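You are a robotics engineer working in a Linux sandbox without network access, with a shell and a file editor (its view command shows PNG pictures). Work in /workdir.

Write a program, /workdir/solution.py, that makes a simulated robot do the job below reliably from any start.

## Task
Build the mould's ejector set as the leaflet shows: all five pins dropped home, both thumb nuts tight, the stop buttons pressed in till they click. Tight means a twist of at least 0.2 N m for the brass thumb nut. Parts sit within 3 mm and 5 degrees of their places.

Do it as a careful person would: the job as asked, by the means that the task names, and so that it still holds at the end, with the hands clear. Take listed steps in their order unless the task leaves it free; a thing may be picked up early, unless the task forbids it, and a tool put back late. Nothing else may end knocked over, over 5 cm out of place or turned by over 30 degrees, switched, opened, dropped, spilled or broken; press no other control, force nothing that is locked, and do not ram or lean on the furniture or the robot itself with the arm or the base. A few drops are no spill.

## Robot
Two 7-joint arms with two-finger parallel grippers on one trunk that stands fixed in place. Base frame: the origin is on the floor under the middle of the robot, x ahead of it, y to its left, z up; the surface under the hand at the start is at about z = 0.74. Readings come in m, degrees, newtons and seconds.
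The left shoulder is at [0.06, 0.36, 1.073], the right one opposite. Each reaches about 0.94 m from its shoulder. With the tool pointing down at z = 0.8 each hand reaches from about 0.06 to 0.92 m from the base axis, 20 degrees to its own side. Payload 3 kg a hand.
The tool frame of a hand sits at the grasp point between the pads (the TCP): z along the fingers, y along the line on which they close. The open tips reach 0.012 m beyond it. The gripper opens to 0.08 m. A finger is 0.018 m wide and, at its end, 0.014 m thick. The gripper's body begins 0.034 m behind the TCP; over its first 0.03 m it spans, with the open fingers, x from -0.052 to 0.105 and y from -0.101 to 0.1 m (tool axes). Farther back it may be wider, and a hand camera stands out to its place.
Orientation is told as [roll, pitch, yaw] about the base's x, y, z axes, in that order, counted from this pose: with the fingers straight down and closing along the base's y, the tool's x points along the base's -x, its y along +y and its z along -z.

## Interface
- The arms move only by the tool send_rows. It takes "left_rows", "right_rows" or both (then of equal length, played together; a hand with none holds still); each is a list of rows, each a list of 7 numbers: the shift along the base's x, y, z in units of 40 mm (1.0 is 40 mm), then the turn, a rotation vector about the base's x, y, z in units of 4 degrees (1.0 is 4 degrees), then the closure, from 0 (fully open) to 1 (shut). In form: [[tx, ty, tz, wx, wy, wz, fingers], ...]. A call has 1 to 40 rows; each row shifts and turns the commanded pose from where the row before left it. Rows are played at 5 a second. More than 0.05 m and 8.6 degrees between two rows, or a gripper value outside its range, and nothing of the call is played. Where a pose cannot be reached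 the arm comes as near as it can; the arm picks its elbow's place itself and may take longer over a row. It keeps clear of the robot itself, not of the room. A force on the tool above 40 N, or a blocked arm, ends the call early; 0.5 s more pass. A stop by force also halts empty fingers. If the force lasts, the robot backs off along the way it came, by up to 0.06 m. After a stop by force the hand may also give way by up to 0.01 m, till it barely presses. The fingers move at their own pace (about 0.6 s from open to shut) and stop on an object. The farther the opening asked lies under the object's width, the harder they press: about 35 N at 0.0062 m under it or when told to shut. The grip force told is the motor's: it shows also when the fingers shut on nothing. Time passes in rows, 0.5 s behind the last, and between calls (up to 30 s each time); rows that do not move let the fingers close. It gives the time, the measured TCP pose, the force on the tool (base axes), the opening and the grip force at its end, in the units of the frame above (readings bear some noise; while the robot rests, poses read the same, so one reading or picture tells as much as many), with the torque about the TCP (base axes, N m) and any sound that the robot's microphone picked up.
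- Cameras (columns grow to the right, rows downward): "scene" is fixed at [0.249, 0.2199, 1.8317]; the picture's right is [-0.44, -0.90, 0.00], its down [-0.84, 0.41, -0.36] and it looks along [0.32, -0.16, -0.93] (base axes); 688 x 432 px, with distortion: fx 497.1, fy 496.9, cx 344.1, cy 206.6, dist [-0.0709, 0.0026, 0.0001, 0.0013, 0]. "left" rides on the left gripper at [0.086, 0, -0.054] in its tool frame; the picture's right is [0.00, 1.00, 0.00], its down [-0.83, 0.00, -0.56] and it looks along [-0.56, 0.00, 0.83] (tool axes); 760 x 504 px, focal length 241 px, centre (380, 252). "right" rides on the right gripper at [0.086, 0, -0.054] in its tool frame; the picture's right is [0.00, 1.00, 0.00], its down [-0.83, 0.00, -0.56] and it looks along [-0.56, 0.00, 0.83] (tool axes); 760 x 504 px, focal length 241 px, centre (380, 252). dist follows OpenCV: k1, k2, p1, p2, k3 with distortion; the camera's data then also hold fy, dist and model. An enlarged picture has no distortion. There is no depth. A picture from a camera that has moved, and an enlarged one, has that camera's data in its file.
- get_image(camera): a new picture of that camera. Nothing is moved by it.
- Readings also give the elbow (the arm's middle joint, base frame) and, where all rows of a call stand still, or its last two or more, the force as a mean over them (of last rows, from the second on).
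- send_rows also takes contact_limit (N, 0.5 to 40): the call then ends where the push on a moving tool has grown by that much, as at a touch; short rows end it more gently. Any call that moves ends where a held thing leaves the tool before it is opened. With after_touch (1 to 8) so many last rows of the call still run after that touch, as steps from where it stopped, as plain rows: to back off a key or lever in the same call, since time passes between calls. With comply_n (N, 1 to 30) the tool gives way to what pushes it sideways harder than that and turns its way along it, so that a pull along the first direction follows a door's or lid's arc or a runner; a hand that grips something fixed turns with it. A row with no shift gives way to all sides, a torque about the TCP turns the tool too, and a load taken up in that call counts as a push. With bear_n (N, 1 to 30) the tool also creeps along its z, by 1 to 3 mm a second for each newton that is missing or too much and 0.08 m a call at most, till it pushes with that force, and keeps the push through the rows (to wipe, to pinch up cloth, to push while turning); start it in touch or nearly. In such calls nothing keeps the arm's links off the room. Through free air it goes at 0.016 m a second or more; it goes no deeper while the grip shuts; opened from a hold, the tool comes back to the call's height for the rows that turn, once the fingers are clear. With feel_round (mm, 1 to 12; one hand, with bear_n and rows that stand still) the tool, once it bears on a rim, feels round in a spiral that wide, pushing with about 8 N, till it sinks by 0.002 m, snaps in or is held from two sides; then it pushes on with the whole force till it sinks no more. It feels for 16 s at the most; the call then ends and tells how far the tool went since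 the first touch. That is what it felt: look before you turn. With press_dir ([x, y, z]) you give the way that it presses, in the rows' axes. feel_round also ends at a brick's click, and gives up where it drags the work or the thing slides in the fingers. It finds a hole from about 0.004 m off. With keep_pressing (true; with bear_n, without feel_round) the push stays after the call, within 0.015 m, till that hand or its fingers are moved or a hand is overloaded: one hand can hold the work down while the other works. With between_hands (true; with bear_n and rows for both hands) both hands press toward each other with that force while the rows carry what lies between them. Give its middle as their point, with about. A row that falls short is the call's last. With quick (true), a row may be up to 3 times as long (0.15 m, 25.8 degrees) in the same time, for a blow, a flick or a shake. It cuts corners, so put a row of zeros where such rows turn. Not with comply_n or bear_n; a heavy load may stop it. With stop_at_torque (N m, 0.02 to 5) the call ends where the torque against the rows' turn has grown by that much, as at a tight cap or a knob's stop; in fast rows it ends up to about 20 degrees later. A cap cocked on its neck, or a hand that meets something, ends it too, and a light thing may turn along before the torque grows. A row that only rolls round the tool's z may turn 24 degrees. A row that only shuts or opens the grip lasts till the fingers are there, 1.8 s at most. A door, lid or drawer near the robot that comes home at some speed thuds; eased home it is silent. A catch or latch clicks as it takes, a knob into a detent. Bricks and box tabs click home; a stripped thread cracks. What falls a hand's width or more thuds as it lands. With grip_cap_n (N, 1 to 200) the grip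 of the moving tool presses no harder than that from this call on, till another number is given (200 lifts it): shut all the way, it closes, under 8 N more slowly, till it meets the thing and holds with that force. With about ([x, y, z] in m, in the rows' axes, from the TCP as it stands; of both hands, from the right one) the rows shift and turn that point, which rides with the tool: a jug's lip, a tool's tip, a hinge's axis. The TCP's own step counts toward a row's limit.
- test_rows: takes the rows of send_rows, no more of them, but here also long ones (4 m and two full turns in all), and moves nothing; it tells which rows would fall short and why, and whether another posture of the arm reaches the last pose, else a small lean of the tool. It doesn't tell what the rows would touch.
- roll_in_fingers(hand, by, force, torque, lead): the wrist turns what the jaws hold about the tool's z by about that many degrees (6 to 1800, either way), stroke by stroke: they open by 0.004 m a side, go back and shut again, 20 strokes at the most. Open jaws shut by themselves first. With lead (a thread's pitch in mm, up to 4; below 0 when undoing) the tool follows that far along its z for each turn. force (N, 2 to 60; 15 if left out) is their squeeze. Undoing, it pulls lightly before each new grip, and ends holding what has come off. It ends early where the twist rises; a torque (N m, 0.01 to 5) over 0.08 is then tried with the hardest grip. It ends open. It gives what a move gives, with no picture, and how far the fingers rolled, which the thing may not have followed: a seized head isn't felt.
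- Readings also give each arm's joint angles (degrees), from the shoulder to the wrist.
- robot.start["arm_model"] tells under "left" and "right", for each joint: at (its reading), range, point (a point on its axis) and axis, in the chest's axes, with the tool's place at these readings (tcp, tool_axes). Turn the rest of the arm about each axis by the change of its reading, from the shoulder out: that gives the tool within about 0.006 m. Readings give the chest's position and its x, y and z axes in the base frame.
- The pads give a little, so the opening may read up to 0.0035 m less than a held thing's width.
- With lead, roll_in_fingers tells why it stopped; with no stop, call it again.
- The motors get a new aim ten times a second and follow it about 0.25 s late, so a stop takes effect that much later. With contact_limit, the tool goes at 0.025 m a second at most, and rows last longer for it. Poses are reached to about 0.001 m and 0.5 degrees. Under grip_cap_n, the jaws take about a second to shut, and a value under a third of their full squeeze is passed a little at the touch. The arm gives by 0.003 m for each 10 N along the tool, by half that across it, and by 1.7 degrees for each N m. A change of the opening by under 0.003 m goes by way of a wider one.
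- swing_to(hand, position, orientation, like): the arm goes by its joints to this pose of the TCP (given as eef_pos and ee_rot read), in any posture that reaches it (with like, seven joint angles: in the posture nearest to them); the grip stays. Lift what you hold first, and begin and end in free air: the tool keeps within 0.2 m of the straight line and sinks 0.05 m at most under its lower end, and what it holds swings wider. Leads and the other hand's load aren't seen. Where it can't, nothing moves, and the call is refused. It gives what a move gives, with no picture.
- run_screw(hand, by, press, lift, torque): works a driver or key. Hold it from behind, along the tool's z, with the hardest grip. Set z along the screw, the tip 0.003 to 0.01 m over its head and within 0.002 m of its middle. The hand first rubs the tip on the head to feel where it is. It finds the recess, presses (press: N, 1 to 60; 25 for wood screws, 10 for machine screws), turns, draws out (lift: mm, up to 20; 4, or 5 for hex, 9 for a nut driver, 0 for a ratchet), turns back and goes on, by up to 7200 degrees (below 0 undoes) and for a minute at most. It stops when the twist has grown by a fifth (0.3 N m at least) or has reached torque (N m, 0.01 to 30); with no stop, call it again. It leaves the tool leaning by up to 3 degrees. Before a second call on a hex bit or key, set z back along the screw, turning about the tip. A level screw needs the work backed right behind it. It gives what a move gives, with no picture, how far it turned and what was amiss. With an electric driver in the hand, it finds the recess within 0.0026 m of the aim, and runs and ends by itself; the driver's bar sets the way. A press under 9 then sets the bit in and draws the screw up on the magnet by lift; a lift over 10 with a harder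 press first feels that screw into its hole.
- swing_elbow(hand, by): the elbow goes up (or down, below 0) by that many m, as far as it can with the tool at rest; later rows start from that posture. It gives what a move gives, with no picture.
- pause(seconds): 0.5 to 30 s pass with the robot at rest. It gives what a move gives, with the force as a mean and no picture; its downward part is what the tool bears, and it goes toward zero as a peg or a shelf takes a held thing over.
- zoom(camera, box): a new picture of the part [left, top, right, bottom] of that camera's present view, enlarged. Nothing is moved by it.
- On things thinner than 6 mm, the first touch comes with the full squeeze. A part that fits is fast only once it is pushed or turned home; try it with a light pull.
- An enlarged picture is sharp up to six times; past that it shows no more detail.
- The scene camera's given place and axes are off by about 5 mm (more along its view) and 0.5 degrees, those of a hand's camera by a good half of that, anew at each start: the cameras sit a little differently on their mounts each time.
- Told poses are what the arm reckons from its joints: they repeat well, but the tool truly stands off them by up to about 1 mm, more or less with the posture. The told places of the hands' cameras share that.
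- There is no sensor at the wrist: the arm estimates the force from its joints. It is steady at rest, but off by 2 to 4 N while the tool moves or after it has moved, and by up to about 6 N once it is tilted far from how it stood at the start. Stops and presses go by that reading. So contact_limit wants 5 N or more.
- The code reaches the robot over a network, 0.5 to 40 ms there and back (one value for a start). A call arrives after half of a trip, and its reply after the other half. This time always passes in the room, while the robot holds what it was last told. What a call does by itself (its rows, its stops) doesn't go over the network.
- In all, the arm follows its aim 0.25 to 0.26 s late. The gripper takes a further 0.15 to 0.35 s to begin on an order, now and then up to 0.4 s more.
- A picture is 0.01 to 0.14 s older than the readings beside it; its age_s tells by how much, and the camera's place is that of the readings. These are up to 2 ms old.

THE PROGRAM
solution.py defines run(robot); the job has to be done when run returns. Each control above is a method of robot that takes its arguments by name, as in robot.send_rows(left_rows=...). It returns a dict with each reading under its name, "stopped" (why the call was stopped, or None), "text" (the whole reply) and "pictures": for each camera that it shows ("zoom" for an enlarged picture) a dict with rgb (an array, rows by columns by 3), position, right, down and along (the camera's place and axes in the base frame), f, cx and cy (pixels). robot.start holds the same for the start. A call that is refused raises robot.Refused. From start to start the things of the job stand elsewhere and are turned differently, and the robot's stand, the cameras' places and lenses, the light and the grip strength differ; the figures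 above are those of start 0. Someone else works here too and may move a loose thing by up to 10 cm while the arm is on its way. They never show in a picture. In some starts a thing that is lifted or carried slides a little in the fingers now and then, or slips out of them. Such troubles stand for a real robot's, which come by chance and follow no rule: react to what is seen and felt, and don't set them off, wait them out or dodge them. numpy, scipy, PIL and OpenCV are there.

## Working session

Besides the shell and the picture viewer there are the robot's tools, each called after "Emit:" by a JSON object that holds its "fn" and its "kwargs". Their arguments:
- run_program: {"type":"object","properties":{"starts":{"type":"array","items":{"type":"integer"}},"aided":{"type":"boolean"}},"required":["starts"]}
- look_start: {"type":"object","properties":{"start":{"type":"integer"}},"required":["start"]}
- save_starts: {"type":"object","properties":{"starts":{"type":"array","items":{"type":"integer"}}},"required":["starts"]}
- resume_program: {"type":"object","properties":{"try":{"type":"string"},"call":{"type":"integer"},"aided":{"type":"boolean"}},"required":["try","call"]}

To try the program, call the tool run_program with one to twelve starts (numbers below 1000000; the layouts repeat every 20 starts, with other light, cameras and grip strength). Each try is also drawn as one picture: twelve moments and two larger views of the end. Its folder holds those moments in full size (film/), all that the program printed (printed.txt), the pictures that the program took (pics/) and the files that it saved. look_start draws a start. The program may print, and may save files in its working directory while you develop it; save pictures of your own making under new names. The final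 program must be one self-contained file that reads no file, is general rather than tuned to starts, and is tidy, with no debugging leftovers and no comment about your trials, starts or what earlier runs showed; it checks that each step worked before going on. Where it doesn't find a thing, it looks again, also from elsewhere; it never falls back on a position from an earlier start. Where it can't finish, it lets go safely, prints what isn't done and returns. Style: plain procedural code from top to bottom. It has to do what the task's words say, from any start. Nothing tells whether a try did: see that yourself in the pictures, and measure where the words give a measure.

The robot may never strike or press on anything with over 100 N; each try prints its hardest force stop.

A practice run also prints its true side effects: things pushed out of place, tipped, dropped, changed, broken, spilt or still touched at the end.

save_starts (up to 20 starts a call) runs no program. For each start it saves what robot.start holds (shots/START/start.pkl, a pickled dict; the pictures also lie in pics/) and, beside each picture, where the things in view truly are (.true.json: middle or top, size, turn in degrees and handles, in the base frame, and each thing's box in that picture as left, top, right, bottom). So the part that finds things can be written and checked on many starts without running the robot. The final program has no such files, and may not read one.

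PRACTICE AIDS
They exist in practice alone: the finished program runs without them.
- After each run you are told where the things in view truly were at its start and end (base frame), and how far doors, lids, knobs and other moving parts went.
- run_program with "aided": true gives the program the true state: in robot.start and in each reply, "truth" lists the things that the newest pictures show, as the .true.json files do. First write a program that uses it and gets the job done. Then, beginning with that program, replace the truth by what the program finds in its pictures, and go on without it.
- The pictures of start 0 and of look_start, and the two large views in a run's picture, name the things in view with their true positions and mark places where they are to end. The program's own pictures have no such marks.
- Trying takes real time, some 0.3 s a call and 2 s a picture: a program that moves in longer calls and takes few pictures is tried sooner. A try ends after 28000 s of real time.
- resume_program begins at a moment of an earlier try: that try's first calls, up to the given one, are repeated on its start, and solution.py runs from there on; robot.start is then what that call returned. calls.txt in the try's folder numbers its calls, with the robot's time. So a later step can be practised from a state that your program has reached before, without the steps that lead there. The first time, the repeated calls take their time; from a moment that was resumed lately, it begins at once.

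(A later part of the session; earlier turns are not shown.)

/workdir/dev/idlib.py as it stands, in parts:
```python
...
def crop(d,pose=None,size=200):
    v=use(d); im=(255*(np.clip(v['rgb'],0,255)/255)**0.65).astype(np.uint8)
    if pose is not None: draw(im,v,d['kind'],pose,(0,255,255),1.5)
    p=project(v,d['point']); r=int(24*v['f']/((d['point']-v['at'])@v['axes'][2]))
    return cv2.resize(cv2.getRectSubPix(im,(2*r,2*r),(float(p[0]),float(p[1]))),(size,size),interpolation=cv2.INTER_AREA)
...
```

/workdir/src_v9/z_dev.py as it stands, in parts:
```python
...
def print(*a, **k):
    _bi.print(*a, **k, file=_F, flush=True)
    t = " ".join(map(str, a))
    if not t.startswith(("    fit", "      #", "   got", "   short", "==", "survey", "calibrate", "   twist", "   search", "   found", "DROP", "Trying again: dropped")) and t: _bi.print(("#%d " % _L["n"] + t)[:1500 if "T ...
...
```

Emit:
{"fn": "run_program", "kwargs": {"starts": [143,144,145,146,147,148,149,150,151,152,153,154]}}

```text
start 143: the program ran to its end; ended at 784 s after 513 calls; force stops 0; side effects: none; picture: runs/057_start143/film.png
truly, at the start (base frame, m): mould core plate middle [0.61, -0.075, 0.803], turned -103.0 degrees; ejector pin middle [0.75, -0.273, 0.79], turned -96.0 degrees; ejector pin middle [0.745, -0.323, 0.79], turned -96.0 degrees; ejector pin middle [0.739, -0.373, 0.79], turned -96.0 degrees; ejector pin middle [0.734, -0.422, 0.79], turned -96.0 degrees; bronze sprue pin middle [0.699, -0.283, 0.79], turned -96.0 degrees; die spring middle [0.505, -0.336, 0.755], turned 126.0 degrees; spacer rail middle [0.483, 0.068, 0.771], turned -6.0 degrees; die spring middle [0.468, -0.066, 0.755], turned -167.0 degrees; spacer rail middle [0.84,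 0.395, 0.771], turned 69.0 degrees; red retainer plate middle [0.668, 0.148, 0.757], turned 136.0 degrees; green back plate middle [0.564, 0.453, 0.746], turned 131.0 degrees; brass thumb nut middle [0.453, -0.181, 0.747], turned -118.0 degrees; black stop button middle [0.692, -0.348, 0.78], turned -96.0 degrees; brass thumb nut middle [0.515, -0.25, 0.747], turned 16.0 degrees; black stop button middle [0.686, -0.402, 0.78], turned -96.0 degrees
truly, at the end (base frame, m): mould core plate middle [0.61, -0.075, 0.803], turned -103.0 degrees; ejector pin middle [0.617, -0.118, 0.811], turned -177.0 degrees; ejector pin middle [0.584, -0.11, 0.811], turned -28.0 degrees; ejector pin middle [0.602, -0.032, 0.811], turned 15.0 degrees; bronze sprue pin middle [0.609, -0.075, 0.811], turned -147.0 degrees; die spring middle [0.593, -0.144, 0.828], turned 123.0 degrees; spacer rail middle [0.663, -0.088, 0.844], turned 77.0 degrees; die spring middle [0.625, -0.006, 0.828], turned -170.0 degrees; spacer rail middle [0.556, -0.062, 0.844], turned -103.0 degrees; red retainer plate middle [0.609, -0.075, 0.86], turned 77.0 degrees; green back plate middle [0.61, -0.075, 0.861], turned 77.0 degrees; brass thumb nut middle [0.603, -0.101, 0.874], turned -149.0 degrees; black stop button middle [0.577, -0.142, 0.867], turned 127.0 degrees; brass thumb nut middle [0.616, -0.048, 0.874], turned -8.0 degrees; black stop button middle [0.642, -0.007, 0.867], turned -93.0 degrees

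start 144: the program ran to its end; ended at 772 s after 497 calls; force stops 0; side effects: none; picture: runs/057_start144/film.png
truly, at the start (base frame, m): mould core plate middle [0.507, 0.014, 0.803], turned 98.0 degrees; ejector pin middle [0.616, -0.163, 0.79], turned -87.0 degrees; ejector pin middle [0.618, -0.213, 0.79], turned -87.0 degrees; ejector pin middle [0.621, -0.263, 0.79], turned -87.0 degrees; ejector pin middle [0.624, -0.313, 0.79], turned -87.0 degrees; bronze sprue pin middle [0.567, -0.18, 0.79], turned -87.0 degrees; die spring middle [0.612, 0.003, 0.755], turned 99.0 degrees; spacer rail middle [0.412, 0.485, 0.771], turned -60.0 degrees; die spring middle [0.495, -0.155, 0.755], turned -146.0 degrees; spacer rail middle [0.696, 0.374, 0.771], turned -23.0 degrees; red retainer plate middle [0.354, 0.071, 0.757], turned -111.0 degrees; green back plate middle [0.601, 0.251, 0.746], turned -170.0 degrees; brass thumb nut middle [0.462, -0.216, 0.747], turned -44.0 degrees; black stop button middle [0.57, -0.245, 0.78], turned -87.0 degrees; brass thumb nut middle [0.373, -0.212, 0.747], turned 62.0 degrees; black stop button middle [0.573, -0.3, 0.78], turned -87.0 degrees
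truly, at the end (base frame, m): mould core plate middle [0.507, 0.014, 0.803], turned 98.0 degrees; ejector pin middle [0.519, 0.056, 0.811], turned -7.0 degrees; ejector pin middle [0.486, 0.051, 0.811], turned -61.0 degrees; ejector pin middle [0.496, -0.027, 0.811], turned -75.0 degrees; bronze sprue pin middle [0.508, 0.015, 0.811], turned 27.0 degrees; die spring middle [0.516, -0.056, 0.828], turned 101.0 degrees; spacer rail middle [0.562, 0.021, 0.844], turned -82.0 degrees; die spring middle [0.497, 0.084, 0.828], turned -157.0 degrees; spacer rail middle [0.453, 0.007, 0.844], turned -82.0 degrees; red retainer plate middle [0.508, 0.014, 0.86], turned -82.0 degrees; green back plate middle [0.507, 0.015, 0.861], turned 97.0 degrees; brass thumb nut middle [0.511, -0.012, 0.874], turned -29.0 degrees; black stop button middle [0.515, 0.089, 0.867], turned -63.0 degrees; brass thumb nut middle [0.504, 0.041, 0.874], turned 26.0 degrees; black stop button middle [0.5, -0.06, 0.867], turned -83.0 degrees
Trying again: the spring is not where it was

start 145: the program ran to its end; ended at 847 s after 536 calls; force stops 0; side effects: none; picture: runs/057_start145/film.png
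truly, at the start (base frame, m): mould core plate middle [0.506, 0.092, 0.803], turned 147.0 degrees; ejector pin middle [0.638, -0.214, 0.79], turned -109.0 degrees; ejector pin middle [0.621, -0.261, 0.79], turned -109.0 degrees; ejector pin middle [0.605, -0.308, 0.79], turned -109.0 degrees; ejector pin middle [0.588, -0.355, 0.79], turned -109.0 degrees; bronze sprue pin middle [0.586, -0.212, 0.79], turned -109.0 degrees; die spring middle [0.404, -0.286, 0.755], turned 76.0 degrees; spacer rail middle [0.528, 0.48, 0.771], turned -176.0 degrees; die spring middle [0.657, -0.11, 0.755], turned -137.0 degrees; spacer rail middle [0.751, 0.427, 0.771], turned -114.0 degrees; red retainer plate middle [0.518, 0.251, 0.757], turned 0.0 degrees; green back plate middle [0.518, 0.343, 0.746], turned -166.0 degrees; brass thumb nut middle [0.41, -0.198, 0.747], turned 122.0 degrees; black stop button middle [0.564, -0.273, 0.78], turned -109.0 degrees; brass thumb nut middle [0.716, 0.02, 0.747], turned -60.0 degrees; black stop button middle [0.546, -0.325, 0.78], turned -109.0 degrees
truly, at the end (base frame, m): mould core plate middle [0.506, 0.092, 0.803], turned 147.0 degrees; ejector pin middle [0.463, 0.099, 0.811], turned -105.0 degrees; ejector pin middle [0.53, 0.056, 0.811], turned -108.0 degrees; ejector pin middle [0.482, 0.128, 0.811], turned -51.0 degrees; bronze sprue pin middle [0.506, 0.092, 0.811], turned -169.0 degrees; die spring middle [0.565, 0.054, 0.828], turned 61.0 degrees; spacer rail middle [0.536, 0.138, 0.844], turned 147.0 degrees; die spring middle [0.448, 0.131, 0.828], turned -117.0 degrees; spacer rail middle [0.476, 0.046, 0.844], turned -34.0 degrees; red retainer plate middle [0.506, 0.092, 0.86], turned -33.0 degrees; green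 back plate middle [0.505, 0.092, 0.861], turned 147.0 degrees; brass thumb nut middle [0.528, 0.077, 0.874], turned 79.0 degrees; black stop button middle [0.454, 0.146, 0.867], turned -33.0 degrees; brass thumb nut middle [0.483, 0.107, 0.874], turned -99.0 degrees; black stop button middle [0.557, 0.038, 0.867], turned -114.0 degrees; pin block middle [0.59, -0.277, 0.76], turned -109.0 degrees
Trying again: the spring is not where it was
Trying again: the rail slipped out of the fingers
Trying again: the rail slipped out of the fingers

start 146: the program ran to its end; ended at 851 s after 580 calls; force stops 0; side effects: none; picture: runs/057_start146/film.png
truly, at the start (base frame, m): mould core plate middle [0.491, -0.022, 0.803], turned -11.0 degrees; ejector pin middle [0.539, -0.151, 0.79], turned -80.0 degrees; ejector pin middle [0.547, -0.2, 0.79], turned -80.0 degrees; ejector pin middle [0.556, -0.249, 0.79], turned -80.0 degrees; ejector pin middle [0.564, -0.298, 0.79], turned -80.0 degrees; bronze sprue pin middle [0.492, -0.174, 0.79], turned -80.0 degrees; die spring middle [0.394, -0.243, 0.755], turned -140.0 degrees; spacer rail middle [0.46, 0.485, 0.771], turned 174.0 degrees; die spring middle [0.54, 0.099, 0.755], turned -42.0 degrees; spacer rail middle [0.729, 0.43, 0.771], turned 118.0 degrees; red retainer plate middle [0.543, 0.162, 0.757], turned 1.0 degrees; green back plate middle [0.578, 0.378, 0.746], turned 155.0 degrees; brass thumb nut middle [0.632, -0.093, 0.747], turned 79.0 degrees; black stop button middle [0.503, -0.238, 0.78], turned -80.0 degrees; brass thumb nut middle [0.488, -0.37, 0.747], turned -165.0 degrees; black stop button middle [0.512, -0.292, 0.78], turned -80.0 degrees
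truly, at the end (base frame, m): mould core plate middle [0.491, -0.022, 0.803], turned -11.0 degrees; ejector pin middle [0.527, -0.046, 0.811], turned -26.0 degrees; ejector pin middle [0.534, -0.013, 0.811], turned 7.0 degrees; ejector pin middle [0.448, -0.031, 0.811], turned -17.0 degrees; bronze sprue pin middle [0.491, -0.022, 0.811], turned -131.0 degrees; die spring middle [0.422, -0.009, 0.828], turned -83.0 degrees; spacer rail middle [0.501, 0.032, 0.844], turned 170.0 degrees; die spring middle [0.56, -0.035, 0.828], turned -43.0 degrees; spacer rail middle [0.48, -0.076, 0.844], turned 169.0 degrees; red retainer plate middle [0.491, -0.022, 0.86], turned -11.0 degrees; green back plate middle [0.491, -0.022, 0.861], turned 169.0 degrees; brass thumb nut middle [0.465, -0.017, 0.874], turned 45.0 degrees; black stop button middle [0.559, -0.052, 0.867], turned -142.0 degrees; brass thumb nut middle [0.518, -0.027, 0.874], turned 164.0 degrees; black stop button middle [0.422, 0.008, 0.867], turned -81.0 degrees; pin block middle [0.528, -0.229, 0.76], turned -80.0 degrees
Trying again: the spring slipped out of the fingers
Trying again: the spring is not where it was
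Trying again: the spring is not where it was

start 147: the program ran to its end; ended at 702 s after 464 calls; force stops 0; side effects: none; picture: runs/057_start147/film.png
truly, at the start (base frame, m): mould core plate middle [0.492, -0.086, 0.803], turned -81.0 degrees; ejector pin middle [0.537, -0.24, 0.79], turned -85.0 degrees; ejector pin middle [0.541, -0.289, 0.79], turned -85.0 degrees; ejector pin middle [0.546, -0.339, 0.79], turned -85.0 degrees; ejector pin middle [0.55, -0.389, 0.79], turned -85.0 degrees; bronze sprue pin middle [0.488, -0.259, 0.79], turned -85.0 degrees; die spring middle [0.65, -0.346, 0.755], turned -154.0 degrees; spacer rail middle [0.465, 0.126, 0.771], turned 147.0 degrees; die spring middle [0.541, -0.508, 0.755], turned -121.0 degrees; spacer rail middle [0.357, 0.27, 0.771], turned -156.0 degrees; red retainer plate middle [0.338, -0.144, 0.757], turned 76.0 degrees; green back plate middle [0.307, 0.088, 0.746], turned -122.0 degrees; brass thumb nut middle [0.307, -0.316, 0.747], turned 148.0 degrees; black stop button middle [0.494, -0.324, 0.78], turned -85.0 degrees; brass thumb nut middle [0.651, -0.302, 0.747], turned 101.0 degrees; black stop button middle [0.499, -0.378, 0.78], turned -85.0 degrees
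truly, at the end (base frame, m): mould core plate middle [0.492, -0.087, 0.803], turned -81.0 degrees; ejector pin middle [0.469, -0.05, 0.811], turned -2.0 degrees; ejector pin middle [0.482, -0.129, 0.811], turned -13.0 degrees; spacer rail middle [0.546, -0.079, 0.844], turned 99.0 degrees; die spring middle [0.503, -0.155, 0.828], turned -120.0 degrees; spacer rail middle [0.438, -0.094, 0.844], turned -81.0 degrees; red retainer plate middle [0.492, -0.086, 0.86], turned 99.0 degrees; green back plate middle [0.492, -0.087, 0.861], turned -81.0 degrees; brass thumb nut middle [0.488, -0.06, 0.874], turned 91.0 degrees; black stop button middle [0.487, -0.162, 0.867], turned -51.0 degrees; brass thumb nut middle [0.496, -0.113, 0.874], turned 67.0 degrees; black stop button middle [0.497, -0.012, 0.867], turned -81.0 degrees; pin block middle [0.519, -0.316, 0.76], turned -85.0 degrees

start 148: the program ran to its end; ended at 717 s after 468 calls; force stops 0; side effects: none; picture: runs/057_start148/film.png
truly, at the start (base frame, m): mould core plate middle [0.63, 0.035, 0.803], turned -100.0 degrees; ejector pin middle [0.615, -0.162, 0.79], turned -83.0 degrees; ejector pin middle [0.621, -0.212, 0.79], turned -83.0 degrees; ejector pin middle [0.627, -0.262, 0.79], turned -83.0 degrees; ejector pin middle [0.634, -0.311, 0.79], turned -83.0 degrees; bronze sprue pin middle [0.567, -0.184, 0.79], turned -83.0 degrees; die spring middle [0.465, -0.328, 0.755], turned 69.0 degrees; spacer rail middle [0.649, 0.299, 0.771], turned -62.0 degrees; die spring middle [0.471, -0.124, 0.755], turned 157.0 degrees; spacer rail middle [0.515, 0.469, 0.771], turned 179.0 degrees; red retainer plate middle [0.449, 0.198, 0.757], turned 52.0 degrees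; green back plate middle [0.489, 0.358, 0.746], turned 162.0 degrees; brass thumb nut middle [0.39, 0.006, 0.747], turned -116.0 degrees; black stop button middle [0.575, -0.248, 0.78], turned -83.0 degrees; brass thumb nut middle [0.696, -0.212, 0.747], turned -160.0 degrees; black stop button middle [0.582, -0.303, 0.78], turned -83.0 degrees
truly, at the end (base frame, m): mould core plate middle [0.63, 0.035, 0.803], turned -100.0 degrees; ejector pin middle [0.621, 0.077, 0.811], turned 45.0 degrees; ejector pin middle [0.64, -0.007, 0.811], turned -84.0 degrees; ejector pin middle [0.606, -0.002, 0.811], turned -26.0 degrees; bronze sprue pin middle [0.63, 0.035, 0.811], turned -129.0 degrees; spacer rail middle [0.576, 0.045, 0.844], turned -100.0 degrees; die spring middle [0.618, -0.034, 0.828], turned 157.0 degrees; spacer rail middle [0.684, 0.025, 0.844], turned 80.0 degrees; red retainer plate middle [0.63, 0.035, 0.86], turned 80.0 degrees; green back plate middle [0.63, 0.035, 0.861], turned 80.0 degrees; brass thumb nut middle [0.625, 0.008, 0.874], turned -159.0 degrees; black stop button middle [0.601, -0.034, 0.867], turned -70.0 degrees; brass thumb nut middle [0.635, 0.061, 0.874], turned -177.0 degrees; black stop button middle [0.659, 0.103, 0.867], turned -80.0 degrees

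start 149: the program ran to its end; ended at 876 s after 574 calls; force stops 0; side effects: none; picture: runs/057_start149/film.png
truly, at the start (base frame, m): mould core plate middle [0.299, -0.041, 0.803], turned -95.0 degrees; ejector pin middle [0.563, -0.198, 0.79], turned -101.0 degrees; ejector pin middle [0.554, -0.247, 0.79], turned -101.0 degrees; ejector pin middle [0.544, -0.296, 0.79], turned -101.0 degrees; ejector pin middle [0.534, -0.345, 0.79], turned -101.0 degrees; bronze sprue pin middle [0.512, -0.203, 0.79], turned -101.0 degrees; die spring middle [0.547, -0.445, 0.755], turned -134.0 degrees; spacer rail middle [0.531, 0.338, 0.771], turned 51.0 degrees; die spring middle [0.458, -0.055, 0.755], turned 125.0 degrees; spacer rail middle [0.491, 0.503, 0.771], turned 167.0 degrees; red retainer plate middle [0.488, 0.156, 0.757], turned -140.0 degrees; green back plate middle [0.337, 0.272, 0.746], turned 73.0 degrees; brass thumb nut middle [0.544, 0.025, 0.747], turned 4.0 degrees; black stop button middle [0.499, -0.267, 0.78], turned -101.0 degrees; brass thumb nut middle [0.385, -0.211, 0.747], turned 15.0 degrees; black stop button middle [0.488, -0.321, 0.78], turned -101.0 degrees
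truly, at the end (base frame, m): mould core plate middle [0.299, -0.041, 0.803], turned -95.0 degrees; ejector pin middle [0.286, 0.0, 0.811], turned 7.0 degrees; ejector pin middle [0.279, -0.08, 0.811], turned -60.0 degrees; bronze sprue pin middle [0.299, -0.041, 0.811], turned -160.0 degrees; spacer rail middle [0.244, -0.037, 0.844], turned 85.0 degrees; die spring middle [0.305, 0.029, 0.828], turned 130.0 degrees; spacer rail middle [0.353, -0.046, 0.844], turned 85.0 degrees; red retainer plate middle [0.299, -0.041, 0.86], turned -95.0 degrees; green back plate middle [0.299, -0.041, 0.861], turned 85.0 degrees; brass thumb nut middle [0.297, -0.068, 0.874], turned -25.0 degrees; black stop button middle [0.277, -0.112, 0.867], turned -65.0 degrees; brass thumb nut middle [0.302, -0.014, 0.874], turned -57.0 degrees; black stop button middle [0.322, 0.031, 0.867], turned -55.0 degrees; pin block middle [0.525, -0.267, 0.76], turned -101.0 degrees
Trying again: the rail slipped out of the fingers
Trying again: the rail slipped out of the fingers

start 150: the program ran to its end; ended at 740 s after 488 calls; force stops 0; side effects: none; picture: runs/057_start150/film.png
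truly, at the start (base frame, m): mould core plate middle [0.571, 0.097, 0.803], turned 2.0 degrees; ejector pin middle [0.587, -0.176, 0.79], turned -90.0 degrees; ejector pin middle [0.587, -0.226, 0.79], turned -90.0 degrees; ejector pin middle [0.587, -0.276, 0.79], turned -90.0 degrees; ejector pin middle [0.587, -0.326, 0.79], turned -90.0 degrees; bronze sprue pin middle [0.537, -0.191, 0.79], turned -90.0 degrees; die spring middle [0.451, -0.272, 0.755], turned 32.0 degrees; spacer rail middle [0.462, 0.307, 0.771], turned -110.0 degrees; die spring middle [0.66, -0.131, 0.755], turned -136.0 degrees; spacer rail middle [0.448, 0.473, 0.771], turned 11.0 degrees; red retainer plate middle [0.661, 0.232, 0.757], turned 15.0 degrees; green back plate middle [0.669, 0.396, 0.746], turned 138.0 degrees; brass thumb nut middle [0.395, -0.118, 0.747], turned 73.0 degrees; black stop button middle [0.537, -0.256, 0.78], turned -90.0 degrees; brass thumb nut middle [0.376, -0.456, 0.747], turned -112.0 degrees; black stop button middle [0.537, -0.311, 0.78], turned -90.0 degrees
truly, at the end (base frame, m): mould core plate middle [0.571, 0.097, 0.803], turned 2.0 degrees; ejector pin middle [0.612, 0.081, 0.811], turned -24.0 degrees; bronze sprue pin middle [0.571, 0.097, 0.811], turned -131.0 degrees; spacer rail middle [0.573, 0.042, 0.844], turned -178.0 degrees; die spring middle [0.641, 0.099, 0.828], turned -134.0 degrees; spacer rail middle [0.569, 0.152, 0.844], turned 2.0 degrees; red retainer plate middle [0.571, 0.097, 0.86], turned 2.0 degrees; green back plate middle [0.571, 0.097, 0.861], turned -178.0 degrees; brass thumb nut middle [0.598, 0.097, 0.874], turned 47.0 degrees; black stop button middle [0.645, 0.082, 0.867], turned 22.0 degrees;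 brass thumb nut middle [0.544, 0.096, 0.874], turned -141.0 degrees; black stop button middle [0.498, 0.111, 0.867], turned -88.0 degrees; pin block middle [0.563, -0.251, 0.76], turned -90.0 degrees

start 151: the program ran to its end; ended at 721 s after 474 calls; force stops 0; side effects: none; picture: runs/057_start151/film.png
truly, at the start (base frame, m): mould core plate middle [0.612, -0.031, 0.803], turned -171.0 degrees; ejector pin middle [0.572, -0.235, 0.79], turned -90.0 degrees; ejector pin middle [0.573, -0.285, 0.79], turned -90.0 degrees; ejector pin middle [0.573, -0.335, 0.79], turned -90.0 degrees; ejector pin middle [0.573, -0.385, 0.79], turned -90.0 degrees; bronze sprue pin middle [0.522, -0.25, 0.79], turned -90.0 degrees; die spring middle [0.41, 0.044, 0.755], turned 102.0 degrees; spacer rail middle [0.472, 0.448, 0.771], turned 61.0 degrees; die spring middle [0.792, -0.3, 0.755], turned -91.0 degrees; spacer rail middle [0.702, 0.189, 0.771], turned 97.0 degrees; red retainer plate middle [0.455, 0.207, 0.757], turned 6.0 degrees; green back plate middle [0.525, 0.312, 0.746], turned -11.0 degrees; brass thumb nut middle [0.47, 0.117, 0.747], turned 64.0 degrees; black stop button middle [0.523, -0.315, 0.78], turned -90.0 degrees; brass thumb nut middle [0.441, -0.128, 0.747], turned 57.0 degrees; black stop button middle [0.523, -0.37, 0.78], turned -90.0 degrees
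truly, at the end (base frame, m): mould core plate middle [0.613, -0.031, 0.803], turned -171.0 degrees; ejector pin middle [0.576, -0.053, 0.811], turned -171.0 degrees; ejector pin middle [0.655, -0.04, 0.811], turned -36.0 degrees; die spring middle [0.682, -0.019, 0.828], turned 101.0 degrees; spacer rail middle [0.603, 0.023, 0.844], turned 9.0 degrees; die spring middle [0.544, -0.042, 0.828], turned -92.0 degrees; spacer rail middle [0.621, -0.085, 0.844], turned -171.0 degrees; red retainer plate middle [0.613, -0.031, 0.86], turned 9.0 degrees; green back plate middle [0.613, -0.031, 0.861], turned 9.0 degrees; brass thumb nut middle [0.64, -0.026, 0.874], turned 31.0 degrees; black stop button middle [0.688, -0.035, 0.867], turned 30.0 degrees; brass thumb nut middle [0.586, -0.035, 0.874], turned 20.0 degrees; black stop button middle [0.538, -0.026, 0.867], turned -91.0 degrees; pin block middle [0.549, -0.31, 0.76], turned -90.0 degrees

start 152: the program ran to its end; ended at 1410 s after 578 calls; force stops 0; side effects: none; picture: runs/057_start152/film.png
truly, at the start (base frame, m): mould core plate middle [0.498, -0.055, 0.803], turned -177.0 degrees; ejector pin middle [0.608, -0.234, 0.79], turned -122.0 degrees; ejector pin middle [0.582, -0.276, 0.79], turned -122.0 degrees; ejector pin middle [0.555, -0.319, 0.79], turned -122.0 degrees; ejector pin middle [0.529, -0.361, 0.79], turned -122.0 degrees; bronze sprue pin middle [0.558, -0.22, 0.79], turned -122.0 degrees; die spring middle [0.753, -0.105, 0.755], turned 122.0 degrees; spacer rail middle [0.712, 0.325, 0.771], turned 96.0 degrees; die spring middle [0.765, 0.059, 0.755], turned -144.0 degrees; spacer rail middle [0.502, 0.203, 0.771], turned 59.0 degrees; red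 retainer plate middle [0.689, 0.191, 0.757], turned 2.0 degrees; green back plate middle [0.502, 0.423, 0.746], turned 162.0 degrees; brass thumb nut middle [0.637, -0.443, 0.747], turned -63.0 degrees; black stop button middle [0.523, -0.276, 0.78], turned -122.0 degrees; brass thumb nut middle [0.693, -0.037, 0.747], turned -121.0 degrees; black stop button middle [0.495, -0.322, 0.78], turned -122.0 degrees
truly, at the end (base frame, m): mould core plate middle [0.498, -0.056, 0.803], turned -177.0 degrees; ejector pin middle [0.536, -0.036, 0.811], turned -76.0 degrees; bronze sprue pin middle [0.497, -0.055, 0.811], turned 179.0 degrees; die spring middle [0.428, -0.059, 0.828], turned 127.0 degrees; spacer rail middle [0.501, -0.11, 0.844], turned -176.0 degrees; die spring middle [0.567, -0.052, 0.828], turned -141.0 degrees; spacer rail middle [0.494, -0.001, 0.844], turned 3.0 degrees; red retainer plate middle [0.497, -0.055, 0.86], turned 3.0 degrees; green back plate middle [0.497, -0.056, 0.861], turned -177.0 degrees; brass thumb nut middle [0.524, -0.054, 0.874], turned -96.0 degrees; black stop button middle [0.571, -0.068, 0.867], turned -167.0 degrees; brass thumb nut middle [0.47, -0.057, 0.874], turned -157.0 degrees; black stop button middle [0.424, -0.043, 0.867], turned -116.0 degrees; pin block middle [0.548, -0.285, 0.76], turned -122.0 degrees
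Trying again: the spring is not where it was
Trying again: the rail is not where it was
Trying again: the nut slipped out of the fingers
Trying again: the rail is not where it was
Trying again: the fingers did not get hold of the rail
Trying again: the rail is not where it was

start 153: the program ran to its end; ended at 711 s after 477 calls; force stops 0; side effects: none; picture: runs/057_start153/film.png
truly, at the start (base frame, m): mould core plate middle [0.549, -0.022, 0.803], turned -95.0 degrees; ejector pin middle [0.469, -0.19, 0.79], turned -60.0 degrees; ejector pin middle [0.493, -0.234, 0.79], turned -60.0 degrees; ejector pin middle [0.518, -0.277, 0.79], turned -60.0 degrees; ejector pin middle [0.543, -0.321, 0.79], turned -60.0 degrees; bronze sprue pin middle [0.433, -0.228, 0.79], turned -60.0 degrees; die spring middle [0.426, 0.015, 0.755], turned 129.0 degrees; spacer rail middle [0.326, 0.35, 0.771], turned -42.0 degrees; die spring middle [0.286, -0.229, 0.755], turned 101.0 degrees; spacer rail middle [0.631, 0.313, 0.771], turned 125.0 degrees; red retainer plate middle [0.464, 0.134, 0.757], turned 0.0 degrees; green back plate middle [0.378, 0.229, 0.746], turned -7.0 degrees; brass thumb nut middle [0.626, -0.317, 0.747], turned -51.0 degrees; black stop button middle [0.465, -0.285, 0.78], turned -60.0 degrees; brass thumb nut middle [0.286, -0.037, 0.747], turned 108.0 degrees; black stop button middle [0.492, -0.332, 0.78], turned -60.0 degrees
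truly, at the end (base frame, m): mould core plate middle [0.549, -0.022, 0.803], turned -95.0 degrees; ejector pin middle [0.529, -0.06, 0.811], turned -55.0 degrees; ejector pin middle [0.535, 0.019, 0.811], turned -78.0 degrees; die spring middle [0.555, 0.048, 0.828], turned 124.0 degrees; spacer rail middle [0.604, -0.027, 0.844], turned -95.0 degrees; die spring middle [0.543, -0.091, 0.828], turned 96.0 degrees; spacer rail middle [0.494, -0.017, 0.844], turned 85.0 degrees; red retainer plate middle [0.549, -0.022, 0.86], turned 85.0 degrees; green back plate middle [0.549, -0.022, 0.861], turned -95.0 degrees; brass thumb nut middle [0.546, -0.048, 0.874], turned -45.0 degrees; black stop button middle [0.572, 0.05, 0.867], turned 155.0 degrees; brass thumb nut middle [0.551, 0.005, 0.874], turned 76.0 degrees; black stop button middle [0.526, -0.093, 0.867], turned -54.0 degrees; pin block middle [0.485, -0.267, 0.76], turned -60.0 degrees

start 154: the program ran to its end; ended at 737 s after 482 calls; force stops 0; side effects: none; picture: runs/057_start154/film.png
truly, at the start (base frame, m): mould core plate middle [0.524, -0.011, 0.803], turned 174.0 degrees; ejector pin middle [0.535, -0.183, 0.79], turned -80.0 degrees; ejector pin middle [0.544, -0.232, 0.79], turned -80.0 degrees; ejector pin middle [0.553, -0.281, 0.79], turned -80.0 degrees; ejector pin middle [0.562, -0.33, 0.79], turned -80.0 degrees; bronze sprue pin middle [0.488, -0.206, 0.79], turned -80.0 degrees; die spring middle [0.406, 0.139, 0.755], turned -172.0 degrees; spacer rail middle [0.309, 0.511, 0.771], turned -130.0 degrees; die spring middle [0.319, -0.148, 0.755], turned -37.0 degrees; spacer rail middle [0.632, 0.492, 0.771], turned -144.0 degrees; red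 retainer plate middle [0.561, 0.268, 0.757], turned -61.0 degrees; green back plate middle [0.413, 0.295, 0.746], turned -119.0 degrees; brass thumb nut middle [0.319, -0.332, 0.747], turned 174.0 degrees; black stop button middle [0.5, -0.27, 0.78], turned -80.0 degrees; brass thumb nut middle [0.389, 0.097, 0.747], turned 78.0 degrees; black stop button middle [0.51, -0.324, 0.78], turned -80.0 degrees
truly, at the end (base frame, m): mould core plate middle [0.524, -0.011, 0.803], turned 174.0 degrees; ejector pin middle [0.486, 0.009, 0.811], turned 2.0 degrees; ejector pin middle [0.483, -0.024, 0.811], turned 7.0 degrees; bronze sprue pin middle [0.524, -0.011, 0.811], turned -127.0 degrees; die spring middle [0.594, -0.018, 0.828], turned -176.0 degrees; spacer rail middle [0.53, 0.043, 0.844], turned 174.0 degrees; die spring middle [0.455, -0.004, 0.828], turned -29.0 degrees; spacer rail middle [0.519, -0.066, 0.844], turned 174.0 degrees; red retainer plate middle [0.525, -0.012, 0.86], turned -6.0 degrees; green back plate middle [0.525, -0.012, 0.861], turned 174.0 degrees; brass thumb nut middle [0.552, -0.015, 0.874], turned 142.0 degrees; black stop button middle [0.454, 0.012, 0.867], turned 24.0 degrees; brass thumb nut middle [0.498, -0.009, 0.874], turned 56.0 degrees; black stop button middle [0.596, -0.036, 0.867], turned 24.0 degrees; pin block middle [0.525, -0.261, 0.76], turned -80.0 degrees
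Trying again: the nut slipped out of the fingers
```

```bash
cd /workdir; python3 - <<'EOF'
import numpy as np
# core (x,y,yaw); rails (x,y,yaw)x2; red; green; nuts; buttons -- copied from the true end positions
D={143:((610,-75,-103),[(663,-88,77),(556,-62,-103)],[(609,-75,77),(610,-75,77)],[(603,-101),(616,-48)],[(577,-142),(642,-7)]),
144:((507,14,98),[(562,21,-82),(453,7,-82)],[(508,14,-82),(507,15,97)],[(511,-12),(504,41)],[(515,89),(500,-60)]),
145:((506,92,147),[(536,138,147),(476,46,-34)],[(506,92,-33),(505,92,147)],[(528,77),(483,107)],[(454,146),(557,38)]),
146:((491,-22,-11),[(501,32,170),(480,-76,169)],[(491,-22,-11),(491,-22,169)],[(465,-17),(518,-27)],[(559,-52),(422,8)]),
147:((492,-87,-81),[(546,-79,99),(438,-94,-81)],[(492,-86,99),(492,-87,-81)],[(488,-60),(496,-113)],[(487,-162),(497,-12)]),
148:((630,35,-100),[(576,45,-100),(684,25,80)],[(630,35,80),(630,35,80)],[(625,8),(635,61)],[(601,-34),(659,103)]),
149:((299,-41,-95),[(244,-37,85),(353,-46,85)],[(299,-41,-95),(299,-41,85)],[(297,-68),(302,-14)],[(277,-112),(322,31)]),
150:((571,97,2),[(573,42,-178),(569,152,2)],[(571,97,2),(571,97,-178)],[(598,97),(544,96)],[(645,82),(498,111)]),
151:((613,-31,-171),[(603,23,9),(621,-85,-171)],[(613,-31,9),(613,-31,9)],[(640,-26),(586,-35)],[(688,-35),(538,-26)]),
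152:((498,-56,-177),[(501,-110,-176),(494,-1,3)],[(497,-55,3),(497,-56,-177)],[(524,-54),(470,-57)],[(571,-68),(424,-43)]),
153:((549,-22,-95),[(604,-27,-95),(494,-17,85)],[(549,-22,85),(549,-22,-95)],[(546,-48),(551,5)],[(572,50),(526,-93)]),
154:((524,-11,174),[(530,43,174),(519,-66,174)],[(525,-12,-6),(525,-12,174)],[(552,-15),(498,-9)],[(454,12),(596,-36)])}
for s,(c,*G) in D.items():
    a=np.radians(c[2]); R=np.array([[np.cos(a),np.sin(a)],[-np.sin(a),np.cos(a)]]); e=[];t=[]
    for g,p in zip(G,[(0,55),(0,0),(27,0),(73,-16.5)]):
        for q in g:
            l=R@(np.array(q[:2])-c[:2]); e.append(min(np.hypot(*(l-p)),np.hypot(*(l+p))))
            if len(q)>2: t.append(abs((q[2]-c[2]+90)%180-90))
    print(s,'worst mm %.1f'%max(e),'deg',max(t))
from PIL import Image, ImageDraw
m=Image.new('RGB',(4*480,3*300))
for i,s in enumerate(D):
    im=Image.open(f'runs/057_start{s}/film.png').crop((960,400,1280,600)).resize((480,300),Image.LANCZOS); ImageDraw.Draw(im).text((60,3),str(s),fill='yellow'); m.paste(im,(480*(i%4),300*(i//4)))
m.save('pics/m.png')
EOF
grep -l "Not sure\|Not done\|Stopped" runs/057_*/printed.txt; cmp solution.py runs/057_start154/solution.py && echo same; grep -n "#" solution.py | grep -v "^[0-9]*:# ---" | cut -c1-150
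```

```text
143 worst mm 1.0 deg 0
144 worst mm 1.9 deg 1
145 worst mm 1.3 deg 1
146 worst mm 0.5 deg 1
147 worst mm 1.6 deg 0
148 worst mm 1.0 deg 0
149 worst mm 0.8 deg 0
150 worst mm 1.2 deg 0
151 worst mm 1.4 deg 0
152 worst mm 1.4 deg 1
153 worst mm 1.1 deg 0
154 worst mm 1.6 deg 0
same
27:# Places on the core plate and on the pin block, in their own frames.
37:# Length, width and height of the things on the table.
47:LEEWAY = {"core": 90, "rack": 45}  # how far a fixture may be slid from where it stood
49:# A nut or a button is a round head on a thinner foot: radius, bottom and top of each.
52:# The build in the leaflet's order: each part and where its frame ends up on the core plate.
59:# For each part: height of the grasp point over its frame, width held, opening to pick and to let go,
60:# the part that it is aimed by, how far over its seat it first meets its guide and is let go,
61:# and by how much the hand may stop short of that with the part in.
71:# The ways in which a thing may rest on something flat: pitch, roll, height of its middle.
72:# A part that is let go "tipping" falls on to its side.
79:# Ways to take a part that has fallen over and to turn it: how far from its middle and, with the
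80:# fingertips, over the ground the hand goes; the hand's yaw and pitch; the width held; and how far
81:# over its seat the part is then let go (None: it has to be set down and taken anew).
94:UNWOUND = [-23, -25, 0, 144, 0, 61, -23]  # joint angles of a parked arm with its elbow up
481:        blocks[0, 6] += SIZE["rail"][2]  # a loose part may have been put in the way
1608:    if kind in ROUND:  # one that lies on the seat would be in the way of any other
1610:    if kind == "rail":  # a rail in the set could shut the other one in
1675:    if upright(goal) or kind not in ROUND:  # else it may roll, and has to be looked for
1726:    if kind not in ROUND:  # a long part would hide the set from right over it
1862:    world["built"].append((kind, place))  # so that it is not found again where it belongs
1929:        busy="right",                                         # the hand at work; the other one is parked
1930:        held=None,                                            # the plan by which it holds a part
1932:        correction={hand: np.zeros(6) for hand in HANDS},     # how each camera sits off its told place
1933:        balance={},                                           # each camera's white balance
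1934:        things={kind: [] for kind in SIZE},                   # poses of what stands on the table
1937:        clicks=0,                                             # buttons heard to snap in and not to pop out
1938:        failed=[],                                            # poses of a hand that led to a mishap
1939:        pushed_from={},                                       # where a thing stood before it was first slid
1940:        lost_at=np.r_[(TABLE_LOW + TABLE_HIGH) / 2, TABLE],   # where a search begins
1941:        doubted=np.zeros(3))                                  # where a part last failed to show
1955:    except Exception as trouble:  # whatever went wrong, the hand must not be left holding or pressing
```

View /workdir/runs/057_start152/film.png

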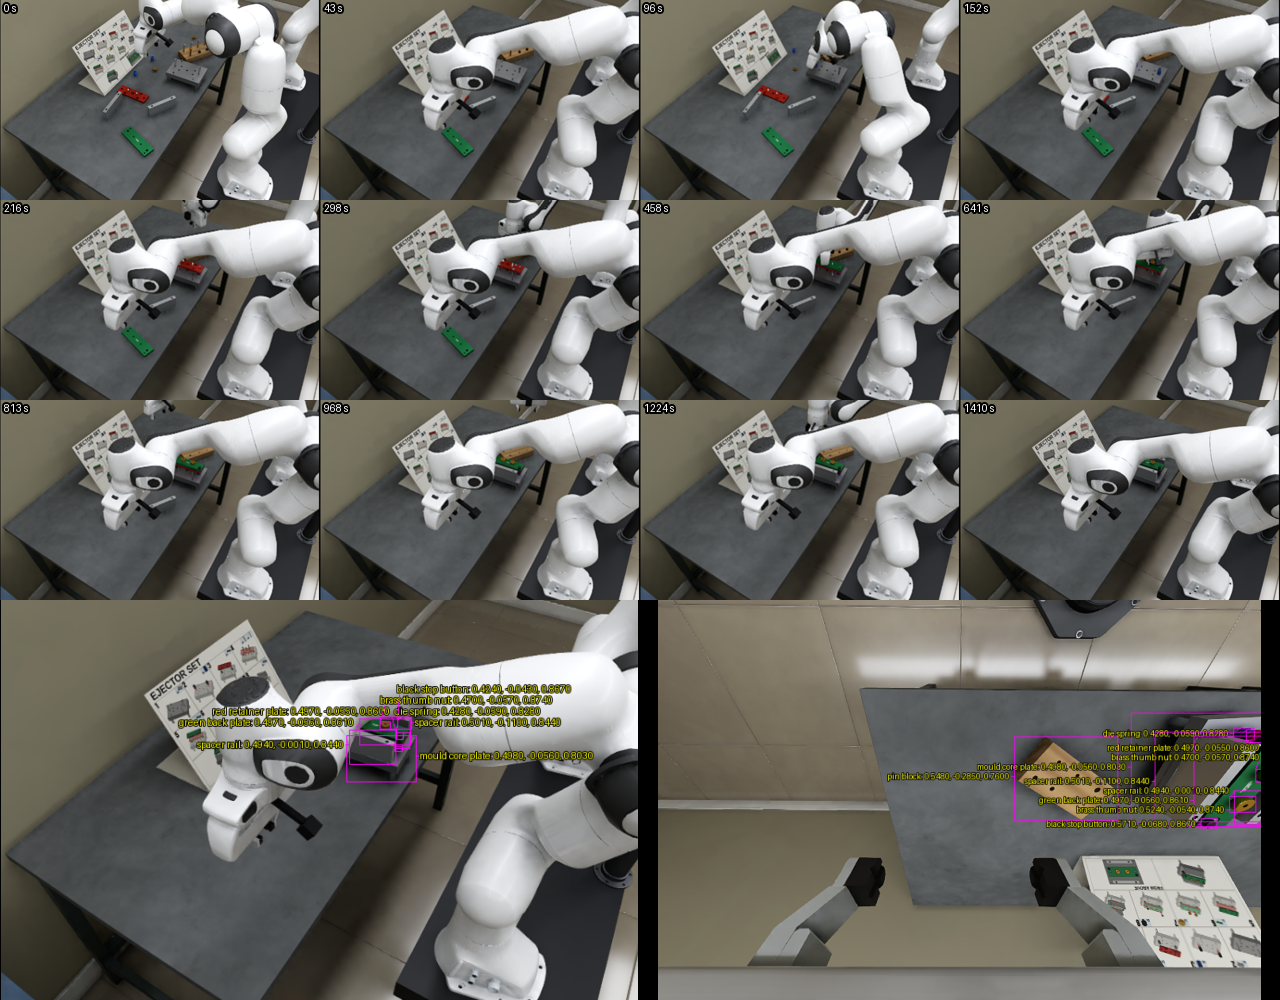

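View /workdir/pics/m.png

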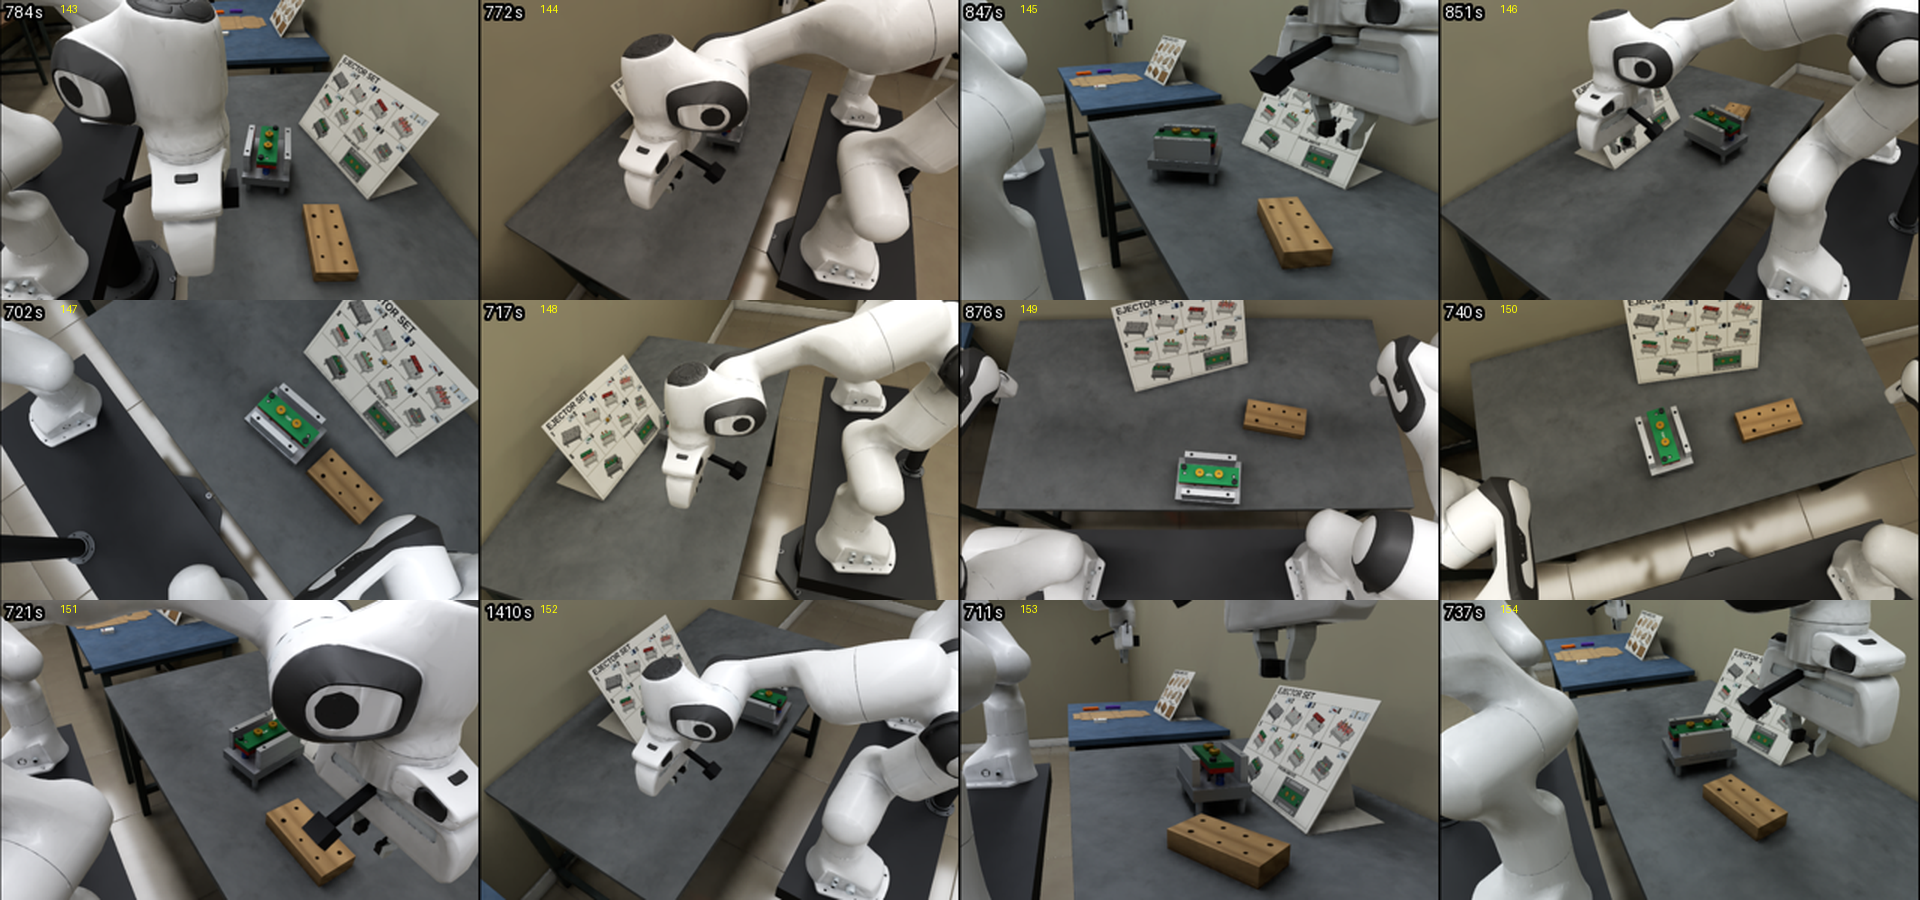

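```bash
cd /workdir; cat runs/057_*/printed.txt | sort | uniq -c; grep -l slipped runs/057_*/printed.txt; cmp solution.py dev/final_057.py && echo "final unchanged"
```

```text
      1 Trying again: the fingers did not get hold of the rail
      2 Trying again: the nut slipped out of the fingers
      3 Trying again: the rail is not where it was
      4 Trying again: the rail slipped out of the fingers
      5 Trying again: the spring is not where it was
      1 Trying again: the spring slipped out of the fingers
runs/057_start145/printed.txt
runs/057_start146/printed.txt
runs/057_start149/printed.txt
runs/057_start152/printed.txt
runs/057_start154/printed.txt
final unchanged
```

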